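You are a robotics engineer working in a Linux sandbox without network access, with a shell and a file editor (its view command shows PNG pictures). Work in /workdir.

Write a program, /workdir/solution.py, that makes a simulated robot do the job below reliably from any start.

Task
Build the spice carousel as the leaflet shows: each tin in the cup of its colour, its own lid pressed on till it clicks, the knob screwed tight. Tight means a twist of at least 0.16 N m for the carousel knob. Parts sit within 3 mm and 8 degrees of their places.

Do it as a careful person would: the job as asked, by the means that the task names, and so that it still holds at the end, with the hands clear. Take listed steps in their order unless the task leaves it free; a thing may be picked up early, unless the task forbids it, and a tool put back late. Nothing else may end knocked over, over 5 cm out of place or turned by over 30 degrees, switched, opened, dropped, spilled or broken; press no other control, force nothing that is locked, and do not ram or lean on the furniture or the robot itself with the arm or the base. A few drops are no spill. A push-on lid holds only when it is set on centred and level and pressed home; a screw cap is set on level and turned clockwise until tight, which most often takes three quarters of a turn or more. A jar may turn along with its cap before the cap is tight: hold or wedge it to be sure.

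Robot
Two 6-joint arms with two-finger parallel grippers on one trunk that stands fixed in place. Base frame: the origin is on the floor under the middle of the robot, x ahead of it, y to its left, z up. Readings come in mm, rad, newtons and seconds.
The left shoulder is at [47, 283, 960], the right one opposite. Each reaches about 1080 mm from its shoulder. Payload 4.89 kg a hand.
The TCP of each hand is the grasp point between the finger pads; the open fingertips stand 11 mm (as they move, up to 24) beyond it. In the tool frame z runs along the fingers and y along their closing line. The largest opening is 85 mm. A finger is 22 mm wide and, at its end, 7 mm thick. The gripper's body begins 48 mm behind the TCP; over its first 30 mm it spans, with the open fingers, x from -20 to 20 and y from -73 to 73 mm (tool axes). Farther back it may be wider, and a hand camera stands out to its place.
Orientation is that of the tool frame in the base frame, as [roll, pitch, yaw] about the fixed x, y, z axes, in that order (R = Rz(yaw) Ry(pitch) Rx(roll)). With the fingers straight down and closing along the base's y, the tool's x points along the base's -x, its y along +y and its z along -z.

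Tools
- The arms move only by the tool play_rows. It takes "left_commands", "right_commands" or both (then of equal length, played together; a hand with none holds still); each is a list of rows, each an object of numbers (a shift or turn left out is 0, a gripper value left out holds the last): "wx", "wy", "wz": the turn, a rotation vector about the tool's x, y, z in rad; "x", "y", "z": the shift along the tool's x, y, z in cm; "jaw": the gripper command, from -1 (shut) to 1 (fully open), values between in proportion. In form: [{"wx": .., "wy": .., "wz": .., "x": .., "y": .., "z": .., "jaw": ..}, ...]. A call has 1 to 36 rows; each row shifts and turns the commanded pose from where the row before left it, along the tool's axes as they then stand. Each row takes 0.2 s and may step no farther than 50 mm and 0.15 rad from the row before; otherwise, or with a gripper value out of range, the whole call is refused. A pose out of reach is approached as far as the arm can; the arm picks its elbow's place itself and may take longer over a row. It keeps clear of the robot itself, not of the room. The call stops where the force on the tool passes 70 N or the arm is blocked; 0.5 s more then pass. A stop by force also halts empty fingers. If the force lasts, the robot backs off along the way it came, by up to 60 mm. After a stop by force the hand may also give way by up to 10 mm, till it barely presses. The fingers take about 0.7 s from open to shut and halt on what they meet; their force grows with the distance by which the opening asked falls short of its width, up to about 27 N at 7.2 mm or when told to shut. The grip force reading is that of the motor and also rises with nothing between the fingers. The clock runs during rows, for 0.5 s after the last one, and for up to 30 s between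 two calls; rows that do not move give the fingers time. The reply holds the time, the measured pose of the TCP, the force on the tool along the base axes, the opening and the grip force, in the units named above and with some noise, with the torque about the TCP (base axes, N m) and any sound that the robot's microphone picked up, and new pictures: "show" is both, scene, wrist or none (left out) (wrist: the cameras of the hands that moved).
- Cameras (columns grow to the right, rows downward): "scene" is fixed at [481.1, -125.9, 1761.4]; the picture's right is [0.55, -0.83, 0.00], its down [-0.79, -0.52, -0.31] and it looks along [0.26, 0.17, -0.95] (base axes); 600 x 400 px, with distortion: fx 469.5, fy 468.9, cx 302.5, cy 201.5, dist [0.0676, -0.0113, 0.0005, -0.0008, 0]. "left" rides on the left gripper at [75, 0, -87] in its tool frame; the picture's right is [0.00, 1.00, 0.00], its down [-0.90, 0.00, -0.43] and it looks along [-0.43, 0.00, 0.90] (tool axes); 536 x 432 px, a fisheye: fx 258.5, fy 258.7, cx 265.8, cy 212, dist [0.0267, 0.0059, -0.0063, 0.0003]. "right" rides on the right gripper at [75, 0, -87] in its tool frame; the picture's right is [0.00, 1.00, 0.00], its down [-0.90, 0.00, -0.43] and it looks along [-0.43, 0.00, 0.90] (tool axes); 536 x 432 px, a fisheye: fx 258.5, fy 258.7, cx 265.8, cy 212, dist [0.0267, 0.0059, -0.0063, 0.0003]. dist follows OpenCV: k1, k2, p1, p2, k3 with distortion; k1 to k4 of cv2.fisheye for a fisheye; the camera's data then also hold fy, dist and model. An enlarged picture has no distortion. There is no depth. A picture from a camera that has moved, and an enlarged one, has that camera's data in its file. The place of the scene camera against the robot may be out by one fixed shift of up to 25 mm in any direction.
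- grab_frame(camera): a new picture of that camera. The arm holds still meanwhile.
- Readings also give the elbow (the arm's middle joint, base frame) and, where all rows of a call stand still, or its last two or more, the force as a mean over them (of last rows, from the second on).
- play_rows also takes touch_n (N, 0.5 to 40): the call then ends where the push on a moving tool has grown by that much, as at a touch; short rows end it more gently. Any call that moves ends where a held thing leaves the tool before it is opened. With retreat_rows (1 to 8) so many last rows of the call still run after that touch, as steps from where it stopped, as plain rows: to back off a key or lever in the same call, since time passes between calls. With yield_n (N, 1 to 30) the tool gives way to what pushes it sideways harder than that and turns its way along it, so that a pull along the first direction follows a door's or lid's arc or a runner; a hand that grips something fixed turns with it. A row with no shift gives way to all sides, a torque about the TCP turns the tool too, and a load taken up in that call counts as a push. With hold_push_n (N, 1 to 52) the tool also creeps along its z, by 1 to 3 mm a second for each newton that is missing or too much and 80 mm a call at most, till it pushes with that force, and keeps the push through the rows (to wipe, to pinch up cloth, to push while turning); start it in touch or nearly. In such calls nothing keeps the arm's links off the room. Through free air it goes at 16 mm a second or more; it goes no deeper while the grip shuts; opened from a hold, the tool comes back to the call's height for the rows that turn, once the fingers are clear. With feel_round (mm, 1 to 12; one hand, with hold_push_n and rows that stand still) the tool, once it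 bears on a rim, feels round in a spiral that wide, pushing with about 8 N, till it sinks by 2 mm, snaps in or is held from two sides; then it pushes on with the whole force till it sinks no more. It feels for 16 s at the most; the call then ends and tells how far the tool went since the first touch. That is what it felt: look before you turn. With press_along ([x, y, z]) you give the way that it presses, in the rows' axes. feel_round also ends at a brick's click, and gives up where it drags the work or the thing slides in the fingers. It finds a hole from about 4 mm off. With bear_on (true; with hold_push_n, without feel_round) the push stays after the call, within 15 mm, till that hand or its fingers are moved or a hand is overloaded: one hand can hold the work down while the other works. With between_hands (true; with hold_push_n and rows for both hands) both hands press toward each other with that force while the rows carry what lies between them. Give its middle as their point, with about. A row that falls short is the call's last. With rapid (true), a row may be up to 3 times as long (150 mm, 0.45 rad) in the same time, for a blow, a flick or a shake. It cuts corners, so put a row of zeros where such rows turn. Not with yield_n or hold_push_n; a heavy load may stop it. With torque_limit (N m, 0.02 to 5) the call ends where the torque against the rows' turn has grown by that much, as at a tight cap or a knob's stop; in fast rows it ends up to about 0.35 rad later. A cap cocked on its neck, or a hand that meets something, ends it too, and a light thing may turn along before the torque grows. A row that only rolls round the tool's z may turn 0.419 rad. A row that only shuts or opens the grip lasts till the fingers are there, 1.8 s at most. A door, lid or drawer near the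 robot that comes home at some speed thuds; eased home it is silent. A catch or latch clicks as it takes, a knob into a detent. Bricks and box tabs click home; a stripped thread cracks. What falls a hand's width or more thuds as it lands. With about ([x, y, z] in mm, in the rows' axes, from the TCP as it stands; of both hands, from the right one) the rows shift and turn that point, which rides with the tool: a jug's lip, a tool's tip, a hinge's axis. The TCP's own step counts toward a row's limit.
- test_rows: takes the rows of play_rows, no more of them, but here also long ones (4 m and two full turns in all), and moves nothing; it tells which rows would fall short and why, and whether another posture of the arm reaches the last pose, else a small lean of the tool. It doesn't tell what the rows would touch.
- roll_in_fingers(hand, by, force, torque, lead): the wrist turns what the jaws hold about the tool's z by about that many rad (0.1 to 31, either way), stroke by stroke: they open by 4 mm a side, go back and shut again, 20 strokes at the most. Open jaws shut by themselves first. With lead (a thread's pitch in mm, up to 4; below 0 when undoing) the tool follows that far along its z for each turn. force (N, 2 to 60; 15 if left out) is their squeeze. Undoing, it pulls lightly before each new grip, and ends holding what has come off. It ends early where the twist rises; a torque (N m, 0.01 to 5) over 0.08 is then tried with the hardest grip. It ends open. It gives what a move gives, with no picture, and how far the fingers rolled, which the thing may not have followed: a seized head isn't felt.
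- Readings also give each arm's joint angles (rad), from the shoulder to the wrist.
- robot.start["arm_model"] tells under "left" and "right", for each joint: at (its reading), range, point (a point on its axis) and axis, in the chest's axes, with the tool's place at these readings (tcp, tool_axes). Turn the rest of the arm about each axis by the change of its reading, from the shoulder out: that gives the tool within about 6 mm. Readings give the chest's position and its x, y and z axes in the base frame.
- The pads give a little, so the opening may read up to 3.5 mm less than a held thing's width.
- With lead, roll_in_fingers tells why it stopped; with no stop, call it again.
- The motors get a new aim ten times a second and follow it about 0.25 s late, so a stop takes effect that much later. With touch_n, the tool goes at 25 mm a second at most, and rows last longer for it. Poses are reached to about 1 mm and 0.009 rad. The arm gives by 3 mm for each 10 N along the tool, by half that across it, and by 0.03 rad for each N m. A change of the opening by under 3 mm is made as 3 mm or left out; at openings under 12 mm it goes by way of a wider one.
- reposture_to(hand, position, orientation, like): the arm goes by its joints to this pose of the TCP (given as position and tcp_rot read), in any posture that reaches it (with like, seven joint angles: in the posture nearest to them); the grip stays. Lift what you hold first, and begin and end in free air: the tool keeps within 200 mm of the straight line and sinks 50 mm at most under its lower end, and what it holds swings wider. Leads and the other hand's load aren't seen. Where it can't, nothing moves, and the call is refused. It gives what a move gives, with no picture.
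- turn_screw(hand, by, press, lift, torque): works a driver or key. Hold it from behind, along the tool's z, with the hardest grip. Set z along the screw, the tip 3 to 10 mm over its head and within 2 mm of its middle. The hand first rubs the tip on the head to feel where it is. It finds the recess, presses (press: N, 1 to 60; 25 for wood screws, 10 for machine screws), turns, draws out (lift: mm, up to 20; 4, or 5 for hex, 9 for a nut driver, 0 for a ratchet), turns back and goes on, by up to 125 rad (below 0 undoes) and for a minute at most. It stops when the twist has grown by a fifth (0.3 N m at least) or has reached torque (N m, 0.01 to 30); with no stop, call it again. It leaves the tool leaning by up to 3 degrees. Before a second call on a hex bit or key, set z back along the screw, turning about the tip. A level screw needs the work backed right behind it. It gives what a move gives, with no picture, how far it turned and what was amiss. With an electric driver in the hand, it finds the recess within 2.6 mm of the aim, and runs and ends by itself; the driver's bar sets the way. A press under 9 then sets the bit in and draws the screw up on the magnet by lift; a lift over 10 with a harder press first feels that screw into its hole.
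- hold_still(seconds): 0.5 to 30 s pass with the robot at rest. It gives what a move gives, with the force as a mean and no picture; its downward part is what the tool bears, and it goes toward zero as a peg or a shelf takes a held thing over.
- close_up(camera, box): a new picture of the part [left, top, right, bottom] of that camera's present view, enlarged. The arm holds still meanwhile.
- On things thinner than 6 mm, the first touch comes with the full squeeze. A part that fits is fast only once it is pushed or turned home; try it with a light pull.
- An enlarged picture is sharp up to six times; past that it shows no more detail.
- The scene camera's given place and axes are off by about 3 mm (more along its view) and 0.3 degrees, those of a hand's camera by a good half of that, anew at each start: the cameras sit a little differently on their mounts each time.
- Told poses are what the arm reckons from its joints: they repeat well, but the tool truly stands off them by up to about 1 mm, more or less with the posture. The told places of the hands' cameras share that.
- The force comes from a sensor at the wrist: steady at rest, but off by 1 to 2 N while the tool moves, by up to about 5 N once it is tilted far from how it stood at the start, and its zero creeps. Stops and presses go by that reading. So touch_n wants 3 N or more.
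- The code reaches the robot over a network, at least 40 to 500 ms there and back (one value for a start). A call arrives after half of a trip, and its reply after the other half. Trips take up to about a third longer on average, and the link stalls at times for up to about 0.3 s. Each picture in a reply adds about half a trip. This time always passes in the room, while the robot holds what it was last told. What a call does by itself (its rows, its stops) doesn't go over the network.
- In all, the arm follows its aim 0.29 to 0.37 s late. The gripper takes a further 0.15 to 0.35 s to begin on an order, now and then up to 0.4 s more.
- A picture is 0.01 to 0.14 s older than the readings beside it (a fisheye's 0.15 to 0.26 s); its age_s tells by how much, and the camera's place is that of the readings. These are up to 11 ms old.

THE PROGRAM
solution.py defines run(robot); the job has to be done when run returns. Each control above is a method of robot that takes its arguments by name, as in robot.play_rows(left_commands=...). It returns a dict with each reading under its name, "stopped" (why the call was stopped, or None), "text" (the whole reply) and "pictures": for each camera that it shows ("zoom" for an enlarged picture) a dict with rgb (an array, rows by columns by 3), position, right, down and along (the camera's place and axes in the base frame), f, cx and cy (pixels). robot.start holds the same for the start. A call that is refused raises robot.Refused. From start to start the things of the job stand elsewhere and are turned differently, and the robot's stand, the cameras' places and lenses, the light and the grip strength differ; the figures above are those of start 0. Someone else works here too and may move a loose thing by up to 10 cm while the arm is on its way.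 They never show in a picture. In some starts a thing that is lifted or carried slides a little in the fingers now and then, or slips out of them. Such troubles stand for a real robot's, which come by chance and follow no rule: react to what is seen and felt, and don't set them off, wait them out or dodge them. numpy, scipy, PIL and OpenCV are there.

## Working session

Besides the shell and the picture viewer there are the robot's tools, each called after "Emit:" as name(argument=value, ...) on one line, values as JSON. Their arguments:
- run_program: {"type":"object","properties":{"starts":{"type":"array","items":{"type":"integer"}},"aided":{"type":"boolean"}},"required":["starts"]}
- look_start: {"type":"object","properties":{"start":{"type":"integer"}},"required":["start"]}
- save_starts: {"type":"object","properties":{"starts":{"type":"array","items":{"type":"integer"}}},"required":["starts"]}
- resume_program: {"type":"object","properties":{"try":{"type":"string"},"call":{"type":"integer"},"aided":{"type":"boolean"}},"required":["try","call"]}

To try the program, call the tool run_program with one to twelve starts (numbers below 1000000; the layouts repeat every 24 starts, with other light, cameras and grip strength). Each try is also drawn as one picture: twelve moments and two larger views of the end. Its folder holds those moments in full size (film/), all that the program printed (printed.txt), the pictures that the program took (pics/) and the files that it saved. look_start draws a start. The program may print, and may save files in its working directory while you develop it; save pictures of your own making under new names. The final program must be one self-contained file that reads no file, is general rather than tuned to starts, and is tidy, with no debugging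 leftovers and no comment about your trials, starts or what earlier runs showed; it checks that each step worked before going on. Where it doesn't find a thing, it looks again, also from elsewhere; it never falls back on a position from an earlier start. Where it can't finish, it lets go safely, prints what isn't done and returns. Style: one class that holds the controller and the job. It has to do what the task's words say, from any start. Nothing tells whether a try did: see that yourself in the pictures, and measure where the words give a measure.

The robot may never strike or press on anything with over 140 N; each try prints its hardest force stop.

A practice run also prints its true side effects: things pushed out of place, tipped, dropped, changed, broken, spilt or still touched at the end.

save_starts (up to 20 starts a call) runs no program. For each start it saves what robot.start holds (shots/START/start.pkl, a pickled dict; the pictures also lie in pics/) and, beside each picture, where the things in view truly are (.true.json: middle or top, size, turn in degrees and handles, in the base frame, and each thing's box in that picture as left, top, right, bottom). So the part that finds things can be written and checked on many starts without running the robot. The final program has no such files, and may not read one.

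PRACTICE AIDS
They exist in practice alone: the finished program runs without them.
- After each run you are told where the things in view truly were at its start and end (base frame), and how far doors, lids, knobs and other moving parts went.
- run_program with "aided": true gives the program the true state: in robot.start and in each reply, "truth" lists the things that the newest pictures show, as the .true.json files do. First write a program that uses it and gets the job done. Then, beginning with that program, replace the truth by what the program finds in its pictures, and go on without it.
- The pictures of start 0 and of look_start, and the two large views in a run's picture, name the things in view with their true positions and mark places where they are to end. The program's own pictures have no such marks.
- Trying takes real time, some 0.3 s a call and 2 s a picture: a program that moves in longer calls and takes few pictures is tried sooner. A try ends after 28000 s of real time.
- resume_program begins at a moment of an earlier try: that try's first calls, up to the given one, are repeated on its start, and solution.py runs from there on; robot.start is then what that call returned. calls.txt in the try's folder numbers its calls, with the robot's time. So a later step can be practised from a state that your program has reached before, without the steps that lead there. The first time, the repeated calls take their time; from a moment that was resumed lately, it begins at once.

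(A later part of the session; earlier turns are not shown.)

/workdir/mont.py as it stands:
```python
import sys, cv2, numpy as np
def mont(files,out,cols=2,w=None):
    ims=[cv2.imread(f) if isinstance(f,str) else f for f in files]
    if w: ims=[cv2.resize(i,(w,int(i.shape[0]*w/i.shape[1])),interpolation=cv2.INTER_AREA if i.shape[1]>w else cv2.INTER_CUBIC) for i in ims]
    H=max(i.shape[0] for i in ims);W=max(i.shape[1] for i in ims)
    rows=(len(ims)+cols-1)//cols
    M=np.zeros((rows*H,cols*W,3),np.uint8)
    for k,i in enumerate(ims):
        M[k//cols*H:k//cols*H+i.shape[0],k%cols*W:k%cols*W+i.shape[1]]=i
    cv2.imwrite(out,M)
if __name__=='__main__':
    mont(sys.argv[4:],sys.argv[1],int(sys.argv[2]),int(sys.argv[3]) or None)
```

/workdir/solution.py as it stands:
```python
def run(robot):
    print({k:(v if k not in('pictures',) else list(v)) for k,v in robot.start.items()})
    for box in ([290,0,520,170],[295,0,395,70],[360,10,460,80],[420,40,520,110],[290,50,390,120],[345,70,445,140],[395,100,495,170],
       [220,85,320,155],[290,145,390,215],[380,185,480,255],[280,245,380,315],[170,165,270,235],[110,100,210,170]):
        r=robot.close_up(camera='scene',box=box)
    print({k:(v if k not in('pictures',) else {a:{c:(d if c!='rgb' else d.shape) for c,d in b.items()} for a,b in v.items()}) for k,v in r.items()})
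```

View /workdir/pics/m1.png

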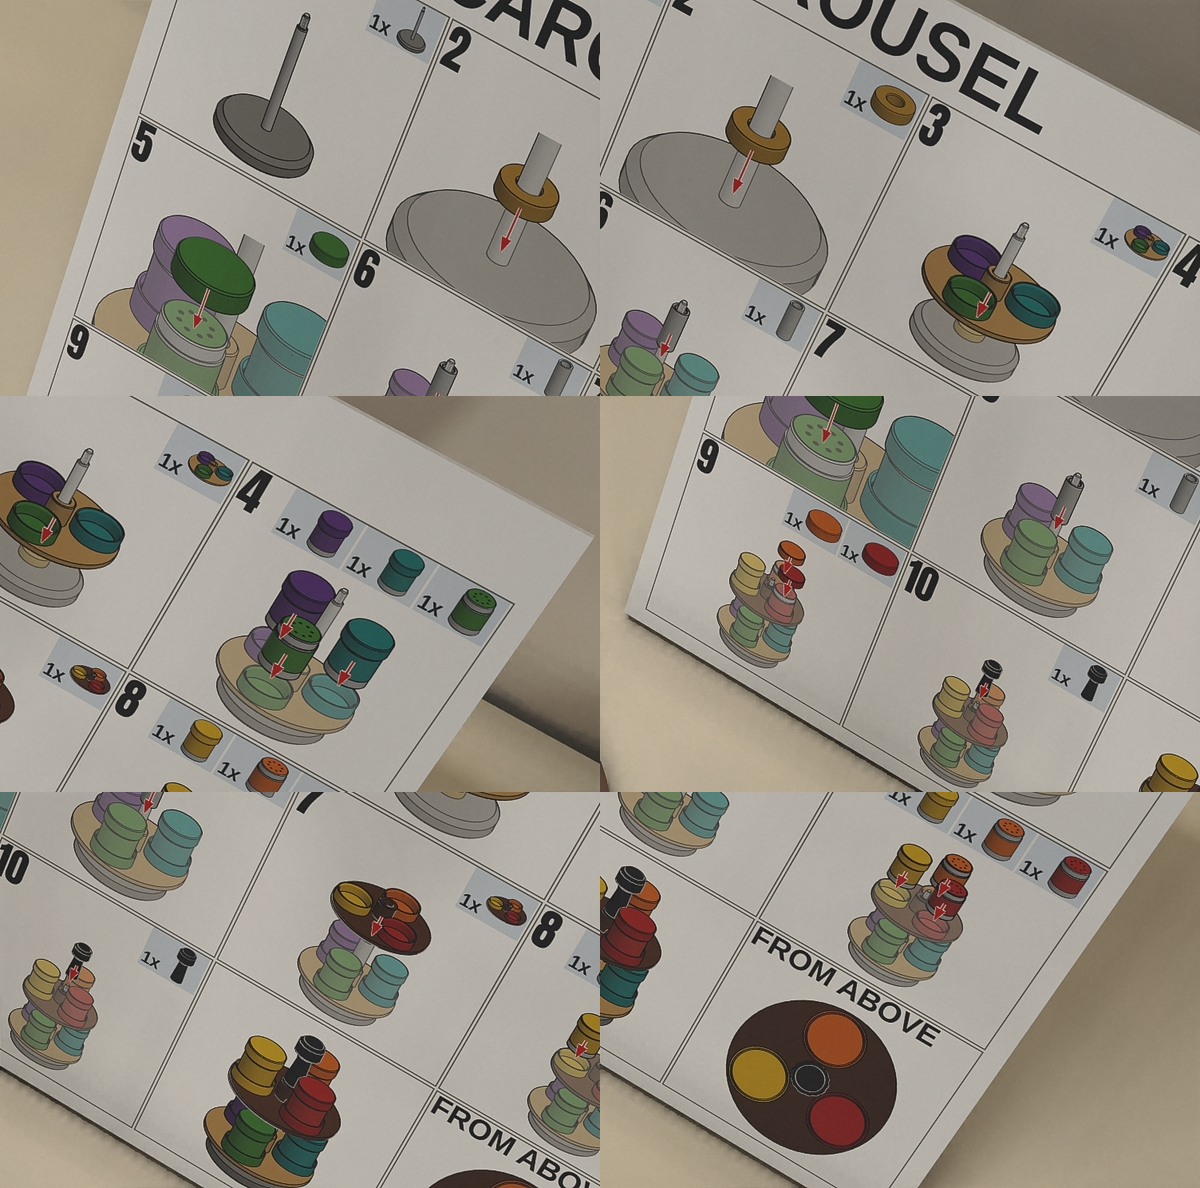

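View /workdir/pics/m2.png

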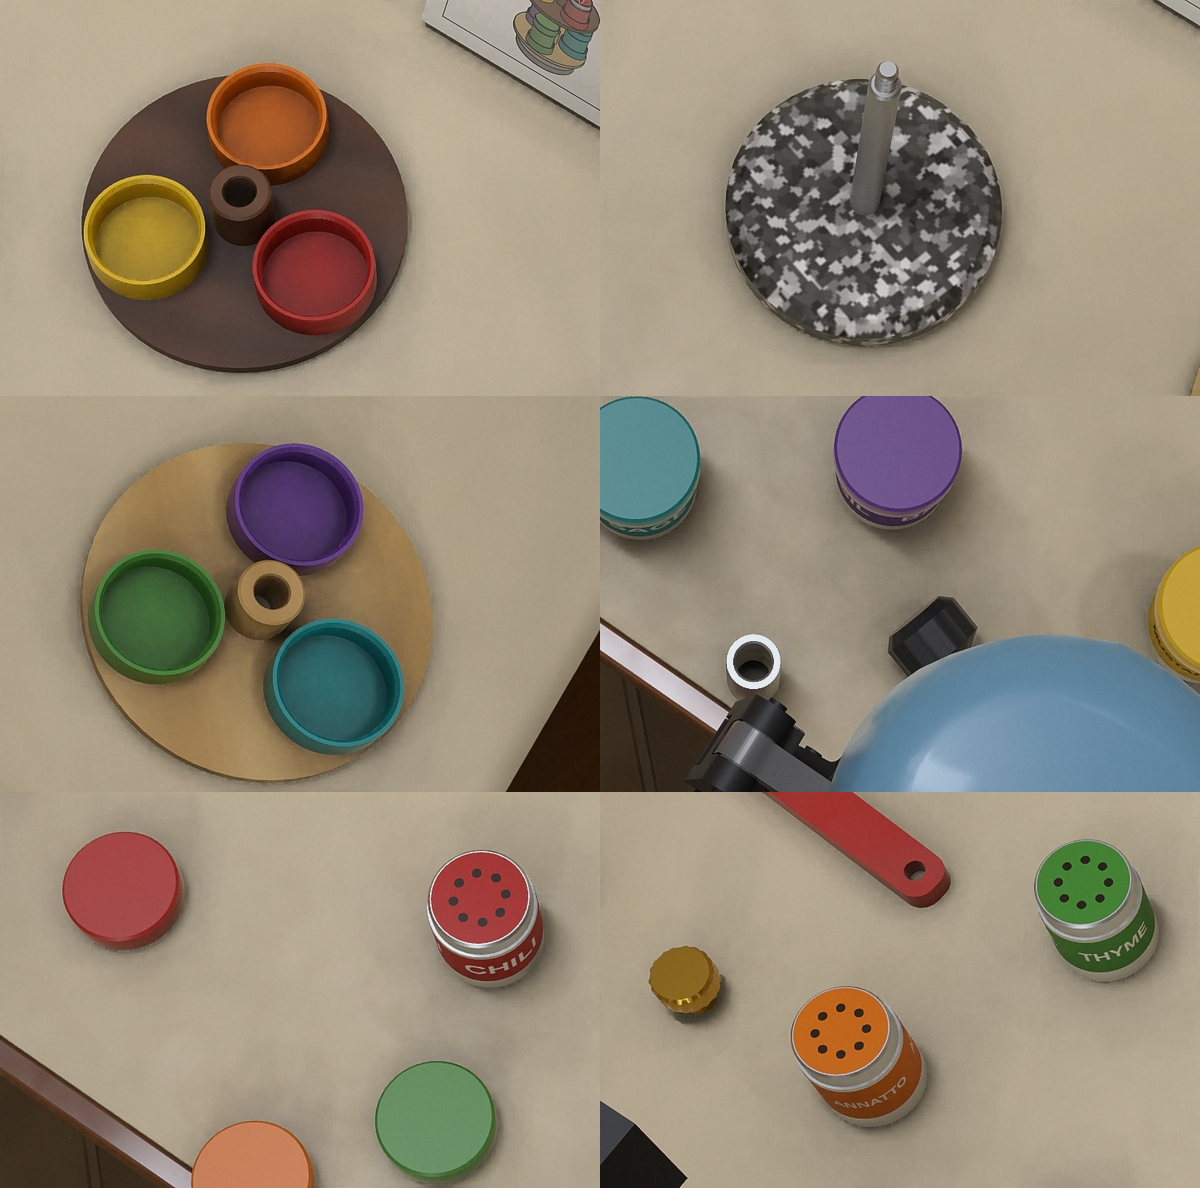

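```bash
cd /workdir; python3 - <<'EOF'
import pickle, json, cv2
from mont import mont
ims=[]
for s in range(12):
    d=pickle.load(open(f'shots/{s}/start.pkl','rb'))
    ims.append(d['pictures']['scene']['rgb'][:,:,::-1].copy())
    T={}
    for c in ('scene','left','right'):
        for t in json.load(open(f'shots/{s}/pics/000_{c}.true.json'))['things']: T[t['name']]=t
    p=d['pictures']['scene']
    print('==',s,p['position'],p['along'],p['f'],p['rgb'].shape,d['left_position'],d['right_position'],d['chest position'])
    print('; '.join(f"{n} {[int(x) for x in t['centre']]} {[int(x) for x in t['size']][::2]}{' TILT%d'%t['tilt'] if t['tilt'] else ''}" for n,t in T.items()))
mont(ims[:6],'pics/m1.png',2);mont(ims[6:],'pics/m2.png',2)
EOF
```

```text
== 0 [ 481.1 -125.9 1761.4] [ 0.2574  0.1698 -0.9513] 469.5 (400, 600, 3) [504.1, 244.9, 1031.8] [535.8, -163.5, 1012.0] [-0.2, 0.1, 960.0]
carousel foot [836, 12, 816] [112, 152]; thrust washer [767, -80, 744] [32, 9]; spacer tube [587, -71, 765] [20, 50]; herb deck [864, -204, 755] [138, 30]; thyme tin [782, 363, 764] [43, 48]; sage tin [625, 6, 766] [47, 52]; basil tin [681, -73, 766] [47, 52]; spice deck [867, 238, 755] [138, 30]; chili tin [721, 154, 764] [43, 48]; annatto tin [676, 403, 764] [43, 48]; mustard tin [696, -203, 766] [47, 52]; green tin lid [645, 126, 746] [47, 13]; red tin lid [654, 289, 746] [47, 13]; orange tin lid [585, 172, 746] [47, 13]; carousel knob [628, -140, 754] [32, 64] TILT83; thumb nut [665, 490, 751] [27, 22]
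== 1 [ 500.7   82.7 1739.6] [ 0.2662 -0.0102 -0.9639] 428.9 (400, 600, 3) [534.8, 292.4, 1025.8] [636.6, -251.7, 1002.7] [0.0, -0.2, 960.1]
carousel foot [903, 10, 816] [112, 152]; thrust washer [722, -106, 744] [32, 9]; spacer tube [685, -172, 765] [20, 50]; herb deck [940, -206, 755] [138, 30]; thyme tin [863, 367, 764] [43, 48]; sage tin [769, -202, 766] [47, 52]; basil tin [685, 46, 766] [47, 52]; spice deck [936, 227, 755] [138, 30]; chili tin [740, 130, 764] [43, 48]; annatto tin [809, 308, 764] [43, 48]; mustard tin [655, -234, 766] [47, 52]; green tin lid [731, 274, 746] [47, 13]; red tin lid [775, 404, 746] [47, 13]; orange tin lid [674, 221, 746] [47, 13]; carousel knob [790, -105, 754] [32, 64] TILT83; thumb nut [735, 490, 751] [27, 22]
== 2 [ 481.   383.2 2109.7] [ 0.2297 -0.1826 -0.956 ] 528.8 (400, 600, 3) [509.6, 388.5, 1039.4] [538.7, -154.9, 1042.2] [-0.1, 0.1, 960.0]
carousel foot [894, 103, 816] [112, 152]; thrust washer [716, -48, 744] [32, 9]; spacer tube [691, -111, 765] [20, 50]; herb deck [930, -113, 755] [138, 30]; thyme tin [769, 432, 764] [43, 48]; sage tin [795, -186, 766] [47, 52]; basil tin [828, -12, 766] [47, 52]; spice deck [936, 297, 755] [138, 30]; chili tin [694, 161, 764] [43, 48]; annatto tin [838, 390, 764] [43, 48]; mustard tin [793, -92, 766] [47, 52]; green tin lid [775, 234, 746] [47, 13]; red tin lid [681, 511, 746] [47, 13]; orange tin lid [721, 41, 746] [47, 13]; carousel knob [706, -175, 754] [32, 64] TILT83; thumb nut [736, 560, 751] [27, 22]
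== 3 [ 639.3 -138.7 1723.4] [ 0.1247  0.2606 -0.9574] 473.6 (400, 600, 3) [533.6, 394.9, 1057.7] [553.9, -81.9, 1058.5] [0.1, 0.1, 960.2]
carousel foot [903, 93, 816] [112, 152]; thrust washer [718, -51, 744] [32, 9]; spacer tube [694, -94, 765] [20, 50]; herb deck [930, -113, 755] [138, 30]; thyme tin [703, 221, 764] [43, 48]; sage tin [770, -180, 766] [47, 52]; basil tin [777, 17, 766] [47, 52]; spice deck [917, 307, 755] [138, 30]; chili tin [716, 61, 764] [43, 48]; annatto tin [750, 342, 764] [43, 48]; mustard tin [799, -87, 766] [47, 52]; green tin lid [670, 140, 746] [47, 13]; red tin lid [698, 434, 746] [47, 13]; orange tin lid [796, 243, 746] [47, 13]; carousel knob [697, -154, 754] [32, 64] TILT83; thumb nut [735, 561, 751] [27, 22]
== 4 [ 601.3  -44.2 1755.1] [ 0.1435  0.0868 -0.9858] 437.7 (400, 600, 3) [524.2, 300.1, 984.7] [523.0, -202.1, 1021.9] [0.1, 0.0, 959.9]
carousel foot [848, -13, 816] [112, 152]; thrust washer [743, -92, 744] [32, 9]; spacer tube [719, 14, 765] [20, 50]; herb deck [895, -219, 755] [138, 30]; thyme tin [699, 226, 764] [43, 48]; sage tin [793, -330, 766] [47, 52]; basil tin [679, -27, 766] [47, 52]; spice deck [898, 184, 755] [138, 30]; chili tin [770, -154, 764] [43, 48]; annatto tin [836, 329, 764] [43, 48]; mustard tin [715, -251, 766] [47, 52]; green tin lid [625, 39, 746] [47, 13]; red tin lid [707, 92, 746] [47, 13]; orange tin lid [656, 150, 746] [47, 13]; carousel knob [635, -294, 754] [32, 64] TILT83; thumb nut [700, 454, 751] [27, 22]
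== 5 [ 507.3  -58.4 2111.6] [ 0.2328  0.0691 -0.9701] 528.8 (400, 600, 3) [523.0, 201.5, 1079.4] [545.8, -251.9, 1063.6] [-0.1, 0.0, 960.0]
carousel foot [928, -31, 816] [112, 152]; thrust washer [790, 15, 744] [32, 9]; spacer tube [737, -307, 765] [20, 50]; herb deck [943, -256, 755] [138, 30]; thyme tin [819, 193, 764] [43, 48]; sage tin [824, -311, 766] [47, 52]; basil tin [758, -66, 766] [47, 52]; spice deck [972, 191, 755] [138, 30]; chili tin [714, -152, 764] [43, 48]; annatto tin [917, 344, 764] [43, 48]; mustard tin [859, -156, 766] [47, 52]; green tin lid [848, 96, 746] [47, 13]; red tin lid [748, 260, 746] [47, 13]; orange tin lid [797, 361, 746] [47, 13]; carousel knob [767, -247, 754] [32, 64] TILT83
== 6 [ 632.4   16.9 1780.7] [ 0.2492  0.0208 -0.9682] 506.7 (400, 600, 3) [549.3, 363.3, 1076.4] [602.0, -224.1, 1086.8] [0.0, 0.1, 959.9]
carousel foot [880, -50, 816] [112, 152]; thrust washer [738, -120, 744] [32, 9]; spacer tube [781, -287, 765] [20, 50]; herb deck [1001, -183, 755] [138, 30]; thyme tin [899, 190, 764] [43, 48]; sage tin [861, -252, 766] [47, 52]; basil tin [832, 129, 766] [47, 52]; spice deck [1024, 260, 755] [138, 30]; chili tin [739, 127, 764] [43, 48]; annatto tin [860, 273, 764] [43, 48]; mustard tin [803, -163, 766] [47, 52]; green tin lid [785, 62, 746] [47, 13]; red tin lid [782, 340, 746] [47, 13]; orange tin lid [799, 209, 746] [47, 13]; carousel knob [736, -242, 754] [32, 64] TILT83; thumb nut [806, 490, 751] [27, 22]
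== 7 [ 568.  -160.9 1787. ] [ 0.1413  0.1877 -0.972 ] 457.1 (400, 600, 3) [684.1, 311.6, 1010.1] [705.6, -305.0, 1017.6] [0.0, -0.0, 959.9]
carousel foot [868, -13, 816] [112, 152]; thrust washer [714, -121, 744] [32, 9]; spacer tube [663, 231, 765] [20, 50]; herb deck [895, -219, 755] [138, 30]; thyme tin [761, 358, 764] [43, 48]; sage tin [740, -272, 766] [47, 52]; basil tin [676, -51, 766] [47, 52]; spice deck [827, 187, 755] [138, 30]; chili tin [633, 38, 764] [43, 48]; annatto tin [726, 273, 764] [43, 48]; mustard tin [788, -131, 766] [47, 52]; green tin lid [696, 81, 746] [47, 13]; red tin lid [672, 392, 746] [47, 13]; orange tin lid [729, 15, 746] [47, 13]; carousel knob [682, -332, 754] [32, 64] TILT83; thumb nut [700, 454, 751] [27, 22]
== 8 [ 604.   311.1 1725.3] [ 0.1299 -0.3133 -0.9407] 379.7 (400, 600, 3) [519.1, 213.0, 1058.3] [565.1, -221.1, 1043.0] [-0.2, -0.0, 960.0]
carousel foot [868, -13, 816] [112, 152]; thrust washer [653, -53, 744] [32, 9]; spacer tube [694, -91, 765] [20, 50]; herb deck [895, -219, 755] [138, 30]; thyme tin [726, 158, 764] [43, 48]; sage tin [737, -326, 766] [47, 52]; basil tin [721, -180, 766] [47, 52]; spice deck [889, 217, 755] [138, 30]; chili tin [791, 114, 764] [43, 48]; annatto tin [733, 294, 764] [43, 48]; mustard tin [676, -282, 766] [47, 52]; green tin lid [735, 55, 746] [47, 13]; red tin lid [654, 132, 746] [47, 13]; orange tin lid [643, 248, 746] [47, 13]; carousel knob [633, -205, 754] [32, 64] TILT83; thumb nut [700, 454, 751] [27, 22]
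== 9 [ 457.7  201.4 1750.1] [ 0.204  -0.1666 -0.9647] 405.6 (400, 600, 3) [697.5, 382.0, 1036.8] [585.1, -101.1, 1047.6] [-0.0, 0.1, 959.9]
carousel foot [813, 106, 816] [112, 152]; thrust washer [670, 76, 744] [32, 9]; spacer tube [681, -139, 765] [20, 50]; herb deck [859, -113, 755] [138, 30]; thyme tin [730, 389, 764] [43, 48]; sage tin [739, -202, 766] [47, 52]; basil tin [603, -149, 766] [47, 52]; spice deck [861, 300, 755] [138, 30]; chili tin [694, 185, 764] [43, 48]; annatto tin [644, 249, 764] [43, 48]; mustard tin [700, -26, 766] [47, 52]; green tin lid [610, 115, 746] [47, 13]; red tin lid [632, 429, 746] [47, 13]; orange tin lid [611, 350, 746] [47, 13]; carousel knob [639, -92, 754] [32, 64] TILT83; thumb nut [665, 560, 751] [27, 22]
== 10 [ 519.8  119.7 1768.6] [ 0.2541 -0.0432 -0.9662] 483.4 (400, 600, 3) [538.7, 270.7, 1042.2] [533.1, -172.0, 1010.3] [0.2, -0.2, 960.0]
carousel foot [836, 65, 816] [112, 152]; thrust washer [748, -197, 744] [32, 9]; spacer tube [635, -40, 765] [20, 50]; herb deck [911, -190, 755] [138, 30]; thyme tin [789, 401, 764] [43, 48]; sage tin [686, -105, 766] [47, 52]; basil tin [715, -17, 766] [47, 52]; spice deck [891, 273, 755] [138, 30]; chili tin [655, 334, 764] [43, 48]; annatto tin [733, 167, 764] [43, 48]; mustard tin [815, -93, 766] [47, 52]; green tin lid [670, 122, 746] [47, 13]; red tin lid [644, 439, 746] [47, 13]; orange tin lid [659, 240, 746] [47, 13]; carousel knob [646, -178, 754] [32, 64] TILT83; thumb nut [700, 525, 751] [27, 22]
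== 11 [ 573.6  213.4 1717.3] [ 0.1679 -0.24   -0.9561] 380.1 (400, 600, 3) [661.6, 332.8, 1062.9] [525.8, -194.4, 1066.2] [0.0, -0.1, 959.9]
carousel foot [868, -13, 816] [112, 152]; thrust washer [730, 17, 744] [32, 9]; spacer tube [688, 89, 765] [20, 50]; herb deck [895, -219, 755] [138, 30]; thyme tin [720, 144, 764] [43, 48]; sage tin [719, -158, 766] [47, 52]; basil tin [676, -78, 766] [47, 52]; spice deck [901, 191, 755] [138, 30]; chili tin [774, 72, 764] [43, 48]; annatto tin [752, 245, 764] [43, 48]; mustard tin [638, 5, 766] [47, 52]; green tin lid [782, -113, 746] [47, 13]; red tin lid [789, 316, 746] [47, 13]; orange tin lid [639, 235, 746] [47, 13]; carousel knob [660, -305, 754] [32, 64] TILT83; thumb nut [700, 454, 751] [27, 22]
```

View /workdir/pics/m1.png

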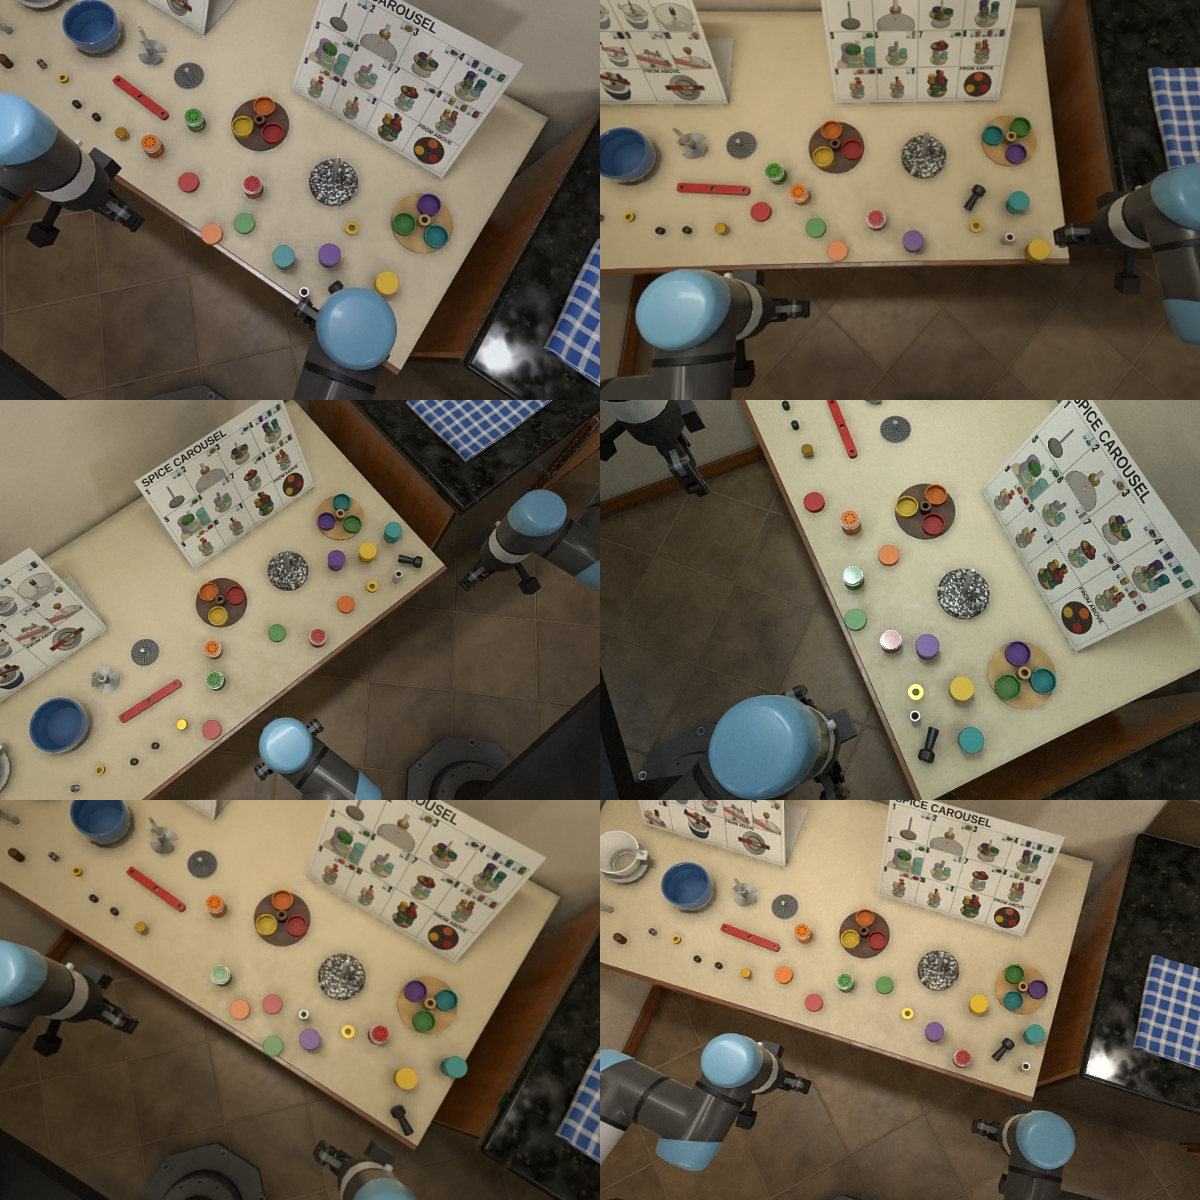

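View /workdir/pics/m2.png

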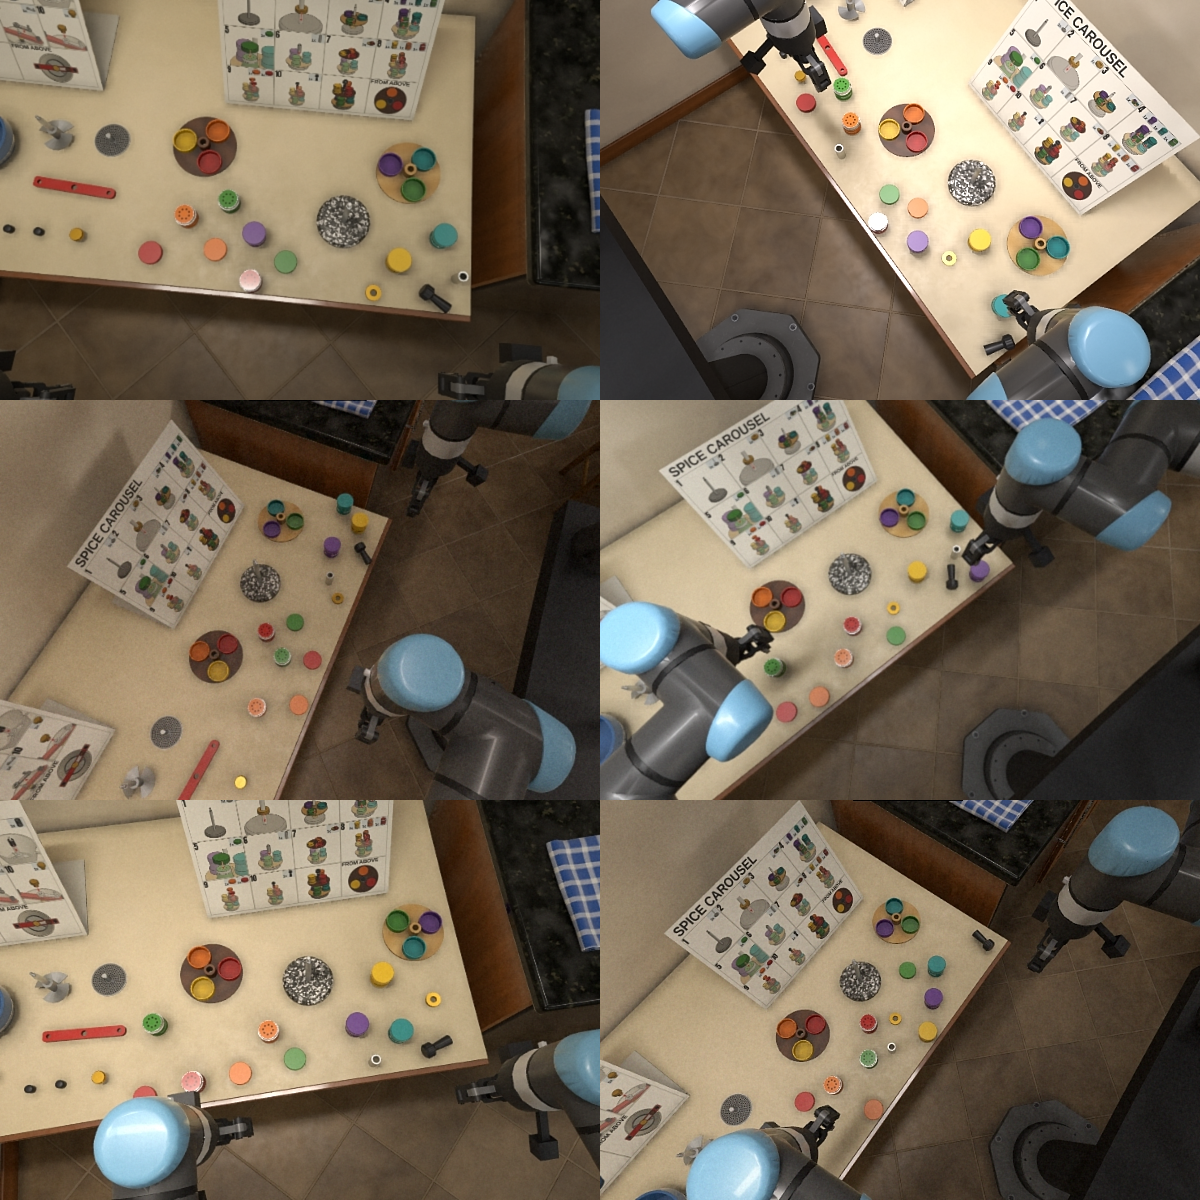

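```bash
mkdir -p /workdir/dev; cd /workdir; cat > dev/base.py <<'EOF'
import numpy as np, cv2, pickle
from scipy.spatial.transform import Rotation as Rot
np.set_printoptions(precision=2, suppress=True, linewidth=200)
UP=np.array([0,0,1.])
def rv(v): return Rot.from_rotvec(v).as_matrix()
def hand_rot(yaw=0., tilt=0.):
    """yaw: direction of the tool's -x (away from the camera); tilt>0 points fingers that way (camera goes down)."""
    return rv([0,0,np.radians(yaw)])@rv([0,-np.radians(tilt),0])@np.diag([-1.,1,-1])
class X:
    def __init__(s, robot):
        s.r=robot; s.last=dict(robot.start); s.jaw={'left':1,'right':1}
    def upd(s,r):
        s.last.update(r); return r
    def pose(s,h):
        return np.array(s.last[h+'_position'],float), Rot.from_euler('xyz',s.last[h+'_tcp_rot']).as_matrix()
    def rows(s,p0,R0,p1,R1,step=40,turn=0.13,n=None):
        w=Rot.from_matrix(R0.T@R1).as_rotvec()
        n=n or max(1,int(np.ceil(max(np.linalg.norm(p1-p0)/step,np.linalg.norm(w)/turn))))
        out=[];R=R0
        for i in range(n):
            d=R.T@(p1-p0)/n/10
            out.append(dict(x=d[0],y=d[1],z=d[2],wx=w[0]/n,wy=w[1]/n,wz=w[2]/n))
            R=R@rv(w/n)
        return out
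    def play(s,h,rows,**k):
        for i in range(0,len(rows),36):
            r=s.upd(s.r.play_rows(**{h+'_commands':rows[i:i+36]},**k))
            if r['stopped']: print('   STOP',r['stopped']); break
        return r
    def move(s,h,p,R=None,step=40,turn=0.13,n=None,fine=0,**k):
        p0,R0=s.pose(h); p=np.array(p,float); R=R0 if R is None else R
        r=s.play(h,s.rows(p0,R0,p,R,step,turn,n),**k)
        for i in range(fine):
            p0,R0=s.pose(h); r=s.play(h,s.rows(p0,R0,p,R))
        q,Q=s.pose(h)
        print('move',h,p,'err',q-p,np.degrees(Rot.from_matrix(Q@R.T).as_rotvec()),'F',r[h+'_force'],'T',r[h+'_wrist_torque'],'gap',r[h+'_finger_gap'],r[h+'_grasp_force'],'t',r['time_s'])
        return r
    def grip(s,h,gap):
        r=s.play(h,[dict(jaw=float(np.clip(gap/42.5-1,-1,1)))])
        print('grip',h,gap,'->',r[h+'_finger_gap'],r[h+'_grasp_force'],r[h+'_force'],'t',r['time_s'])
        return r
    def truth(s,name):
        return [t for t in s.last['truth'] if t['name']==name][0]
def project(pic,P):
    P=np.asarray(P,float)-pic['position']
    c=np.stack([P@pic['right'],P@pic['down'],P@pic['along']],-1)
    x,y=c[...,0]/c[...,2],c[...,1]/c[...,2]
    m=pic.get('model')
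    if m=='fisheye':
        r=np.hypot(c[...,0],c[...,1])+1e-9; t=np.arctan2(r,c[...,2]); k=pic['dist']
        td=t*(1+k[0]*t**2+k[1]*t**4+k[2]*t**6+k[3]*t**8); x,y=c[...,0]/r*td,c[...,1]/r*td
    elif m=='radial':
        k1,k2,p1,p2,k3=pic['dist']; r2=x*x+y*y; g=1+k1*r2+k2*r2**2+k3*r2**3
        x,y=x*g+2*p1*x*y+p2*(r2+2*x*x), y*g+p1*(r2+2*y*y)+2*p2*x*y
    return np.stack([pic['cx']+pic['f']*x,pic['cy']+pic.get('fy',pic['f'])*y],-1)
EOF
cat > dev/e1.py <<'EOF'
def run(robot):
    x=X(robot)
    r=x.move('right',[560,-130,1000],hand_rot(0,0)); print(r['text'])
    for i in range(2): x.move('right',[560,-130,1000],hand_rot(0,0))
    r=x.play('right',[dict(x=0)]); print(r['right_position'])
    r=x.play('right',[dict(x=0)]); print(r['right_position'])
    # left hand looks at the right one from the side
    r=x.move('left',[560,230,1020],hand_rot(-90,50),fine=1)
    pics=[]
    def shot(box):
        r=robot.close_up(camera='left',box=box); p=r['pictures']['zoom']; p['tcp']=x.pose('right'); p['gap']=x.last['right_finger_gap']; pics.append(p); print(r['text'],p['rgb'].shape,p['f'],p['along'])
    r=robot.grab_frame(camera='left'); print(r['text'])
    shot([130,150,400,432])
    x.move('right',[560,-130,1000],hand_rot(90,0),fine=1)
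    r=robot.grab_frame(camera='left')
    shot([130,150,400,432])
    robot.grab_frame(camera='scene')
    pickle.dump(pics,open('pics.pkl','wb'))
EOF
cat dev/base.py dev/e1.py > solution.py
```

```text
(no output)
```

Emit:
run_program(starts=[0])

```text
start 0: the program ran to its end; ended at 16 s after 14 calls; force stops 0; side effects: none; picture: runs/003_start0/film.png
truly, at the start (base frame, mm): carousel foot middle [836.0, 12.0, 816.0], turned -63.0 degrees; thrust washer middle [767.0, -80.0, 744.0], turned 124.0 degrees; spacer tube middle [587.0, -71.0, 765.0], turned -125.0 degrees; herb deck middle [864.0, -204.0, 755.0], turned -139.0 degrees; thyme tin middle [782.0, 363.0, 764.0], turned -147.0 degrees; sage tin middle [625.0, 6.0, 766.0], turned -45.0 degrees; basil tin middle [681.0, -73.0, 766.0], turned -126.0 degrees; spice deck middle [867.0, 238.0, 755.0], turned -70.0 degrees; chili tin middle [721.0, 154.0, 764.0], turned 87.0 degrees; annatto tin middle [676.0, 403.0, 764.0], turned 84.0 degrees; mustard tin middle [696.0, -203.0, 766.0], turned 144.0 degrees; green tin lid middle [645.0, 126.0, 746.0], turned -141.0 degrees; red tin lid middle [654.0, 289.0, 746.0], turned -61.0 degrees; orange tin lid middle [585.0, 172.0, 746.0], turned -133.0 degrees; carousel knob middle [628.0, -140.0, 754.0], turned -107.0 degrees; thumb nut middle [665.0, 490.0, 751.0], turned -91.0 degrees
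truly, at the end (base frame, mm): carousel foot middle [836.0, 12.0, 816.0], turned -63.0 degrees; thrust washer middle [767.0, -80.0, 744.0], turned 124.0 degrees; spacer tube middle [587.0, -71.0, 765.0], turned -125.0 degrees; herb deck middle [864.0, -204.0, 755.0], turned -139.0 degrees; thyme tin middle [782.0, 363.0, 764.0], turned -147.0 degrees; sage tin middle [625.0, 6.0, 766.0], turned -45.0 degrees; basil tin middle [681.0, -73.0, 766.0], turned -126.0 degrees; spice deck middle [867.0, 238.0, 755.0], turned -70.0 degrees; chili tin middle [721.0, 154.0, 764.0], turned 87.0 degrees; annatto tin middle [676.0, 403.0, 764.0], turned 84.0 degrees; mustard tin middle [696.0, -203.0, 766.0], turned 144.0 degrees; green tin lid middle [645.0, 126.0, 746.0], turned -141.0 degrees; red tin lid middle [654.0, 289.0, 746.0], turned -61.0 degrees; orange tin lid middle [585.0, 172.0, 746.0], turned -133.0 degrees; carousel knob middle [628.0, -140.0, 754.0], turned -107.0 degrees; thumb nut middle [665.0, 490.0, 751.0], turned -91.0 degrees
move right [ 560. -130. 1000.] err [ 0.2  0.4 -0.6] [-0.09  0.   -0.02] F [0.1, -0.5, 0.8] T [0.06, 0.01, 0.01] gap 85.3 0.1 t 1.1
time_s: 1.1
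left_position: [504.0, 244.8, 1031.9]
left_tcp_rot: [3.142, -0.002, 3.142]
left_force: [0.4, 0.1, 0.0]
left_wrist_torque: [-0.02, 0.05, -0.01]
left_finger_gap: 85.3
left_grasp_force: 0.0
left_joint angles: [0.091, -0.042, 0.0, 1.899, 1.857, 1.571, 0.091]
left_elbow: [41.9, 415.2, 1385.0]
right_position: [560.2, -129.6, 999.4]
right_tcp_rot: [-3.14, 0.0, -3.142]
right_force: [0.1, -0.5, 0.8]
right_wrist_torque: [0.06, 0.01, 0.01]
right_finger_gap: 85.3
right_grasp_force: 0.1
right_joint angles: [0.293, 0.223, 0.0, 1.693, 1.916, 1.573, 0.293]
right_elbow: [148.0, -385.9, 1374.1]
right joints allow a turn about the tool's z of: [2.618, -3.316]
chest position: [-0.2, 0.0, 960.0]
chest axes: [[1.0, 0.0, 0.0], [0.0, 1.0, 0.0001], [0.0, -0.0001, 1.0]]
move right [ 560. -130. 1000.] err [0.  0.5 0.5] [-0.03 -0.11 -0.02] F [0.2, -0.1, 0.4] T [0.02, 0.02, -0.01] gap 85.3 0.1 t 2.1
move right [ 560. -130. 1000.] err [-0.3 -1.   0.3] [-0.03 -0.11 -0.02] F [0.0, 0.0, 0.3] T [0.0, 0.0, -0.02] gap 85.3 0.0 t 3.1
[559.7, -131.0, 1000.2]
[559.7, -131.0, 1000.2]
move left [ 560.  230. 1020.] err [0.2 0.1 0. ] [-0.02  0.01  0.11] F [0.9, 0.7, 1.2] T [0.13, 0.09, -0.09] gap 85.3 0.0 t 9.8
taken
1.35 times; it has an f, cx and cy of its own (536, 536, 3) 348.5 [-0.   -0.97 -0.25]
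move right [ 560. -130. 1000.] err [-0.2 -0.2  0.1] [ 0.23  0.21 -0.01] F [0.0, 0.0, 0.5] T [-0.01, -0.01, -0.01] gap 85.3 0.1 t 15.1
1.35 times; it has an f, cx and cy of its own (536, 536, 3) 348.5 [-0.   -0.97 -0.25]
```

```bash
cd /workdir; ls runs/003_start0 runs/003_start0/pics; python3 mont.py pics/m1.png 3 0 runs/003_start0/pics/0[0-9][1-9]_*.png runs/003_start0/pics/010_*.png 2>/dev/null || python3 mont.py pics/m1.png 3 0 $(ls runs/003_start0/pics/*.png | grep -v 000_)
```

```text
runs/003_start0:
calls.txt
film
film.png
pics
pics.pkl
printed.txt
solution.py

runs/003_start0/pics:
000_left.json
000_left.png
000_right.json
000_right.png
000_scene.json
000_scene.png
009_left.json
009_left.png
010_zoom.json
010_zoom.png
014_left.json
014_left.png
015_zoom.json
015_zoom.png
017_scene.json
017_scene.png
```

View /workdir/pics/m1.png

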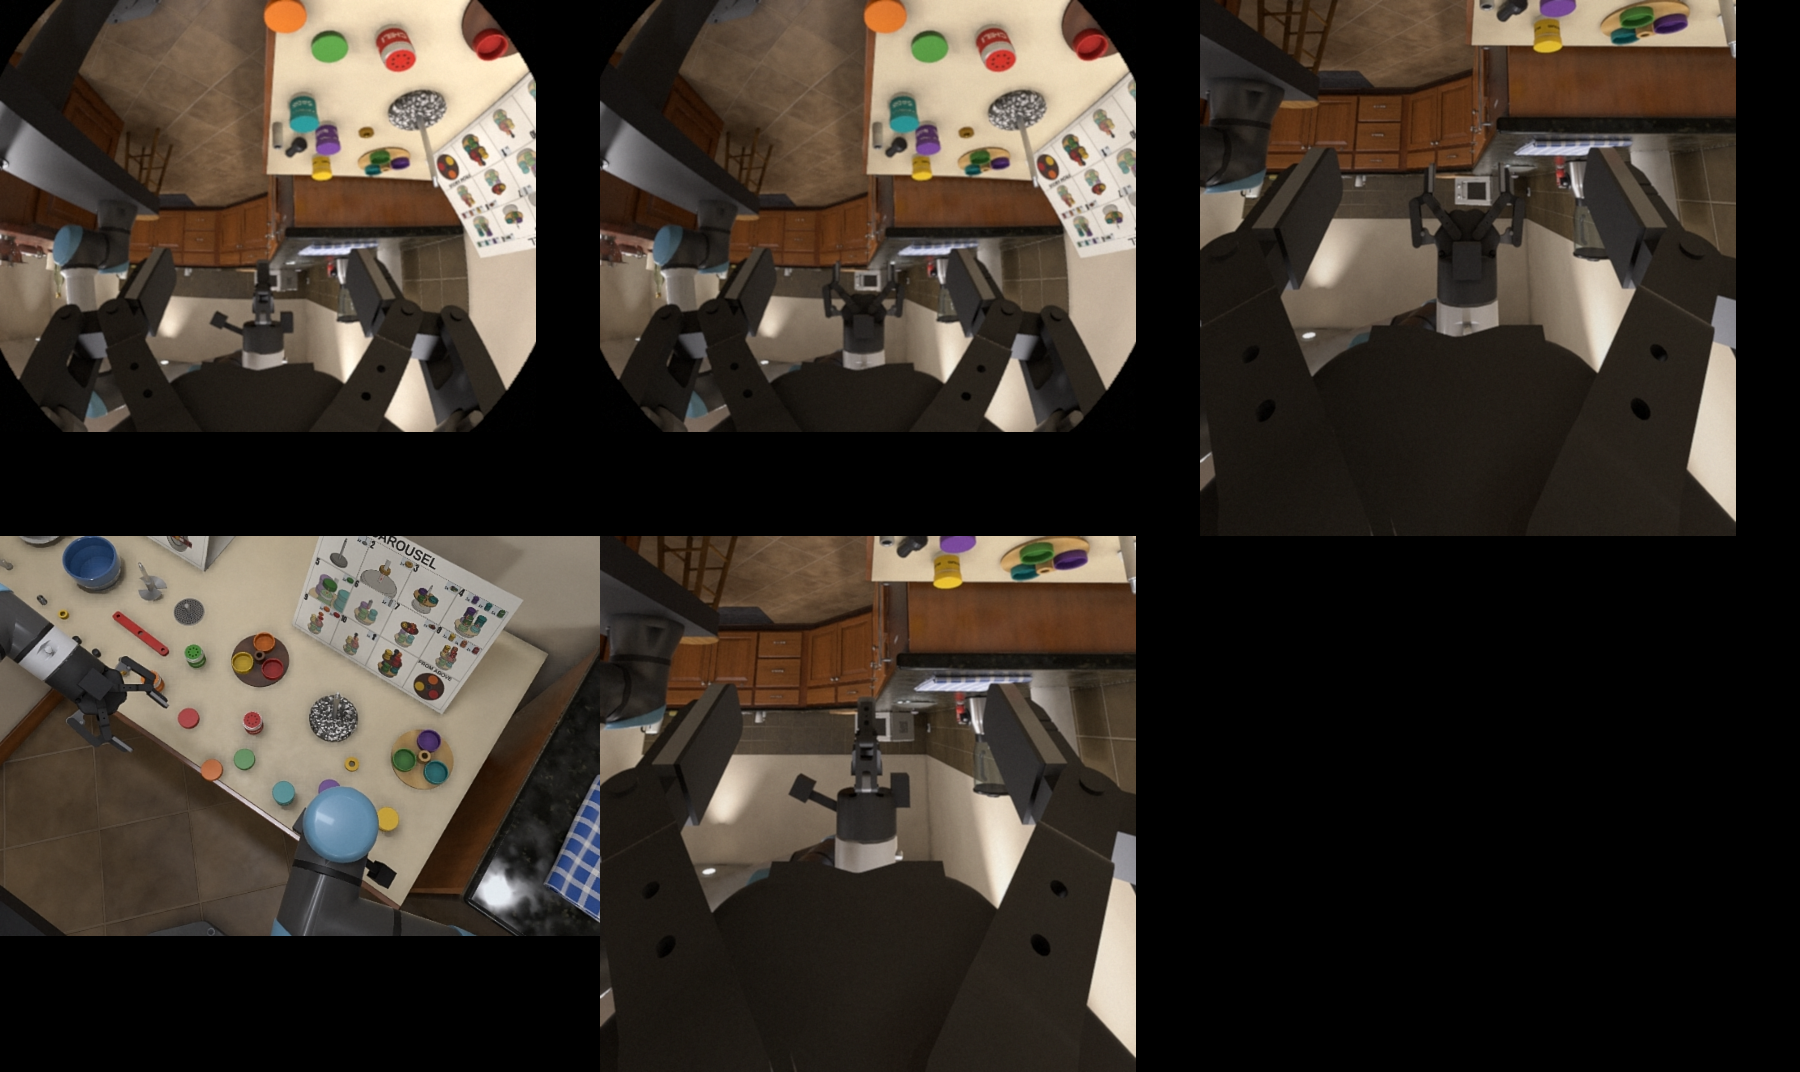

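```bash
cd /workdir; cat >> dev/base.py <<'EOF'
def zoom_at(x,cam,P,rad,full):
    """full: a plain picture of that camera at the present pose."""
    P=np.array(P,float); c=project(full,P); d=np.linalg.norm(P-full['position']); h=max(full['f']*rad/d,20)
    H,W=full['rgb'].shape[:2]
    box=[max(0,c[0]-h),max(0,c[1]-h),min(W,c[0]+h),min(H,c[1]+h)]
    return x.r.close_up(camera=cam,box=[int(round(b)) for b in box])['pictures']['zoom']
EOF
cat > dev/e1.py <<'EOF'
def run(robot):
    x=X(robot)
    x.move('right',[560,-130,1000],hand_rot(0,0))
    for d in [0.02,0.02,0.02,0.02,0.02,0.05,0.05,0.1,-0.02,-0.02,-0.02,-0.02,-0.05,-0.05,-0.1,-0.2,0.2]:
        r=x.play('right',[dict(y=d,x=d,z=d)]); print(d,r['right_position'],r['right_tcp_rot'])
    x.move('right',[560,-130,1000],hand_rot(0,0))
    r=x.move('left',[560,230,1020],hand_rot(-90,50))
    pics=[]
    full=robot.grab_frame(camera='left')['pictures']['left']
    def shot(P,rad):
        p=zoom_at(x,'left',P,rad,full); p['tcp']=x.pose('right'); p['gap']=x.last['right_finger_gap']; pics.append(p)
    shot([560,-130,1070],125)
    x.move('right',[560,-130,1000],hand_rot(90,0))
    for g in (85,60,45,25,0):
        x.grip('right',g); shot([560,-130,1040],95)
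    x.move('right',[560,-330,1050],hand_rot(0,0))
    x.move('left',[520,12,900],hand_rot(0,35))
    full=robot.grab_frame(camera='left')['pictures']['left']
    shot([836,12,816],90); shot([836,12,880],25); shot([836,12,750],62);shot([864,-204,755],75);shot([867,238,755],75);shot([628,-140,754],40);shot([721,154,764],36);shot([767,-80,744],25);shot([645,126,746],32);shot([625,6,766],36);shot([587,-71,765],34)
    pickle.dump(pics,open('pics.pkl','wb'))
EOF
cat dev/base.py dev/e1.py > solution.py
```

```text
(no output)
```

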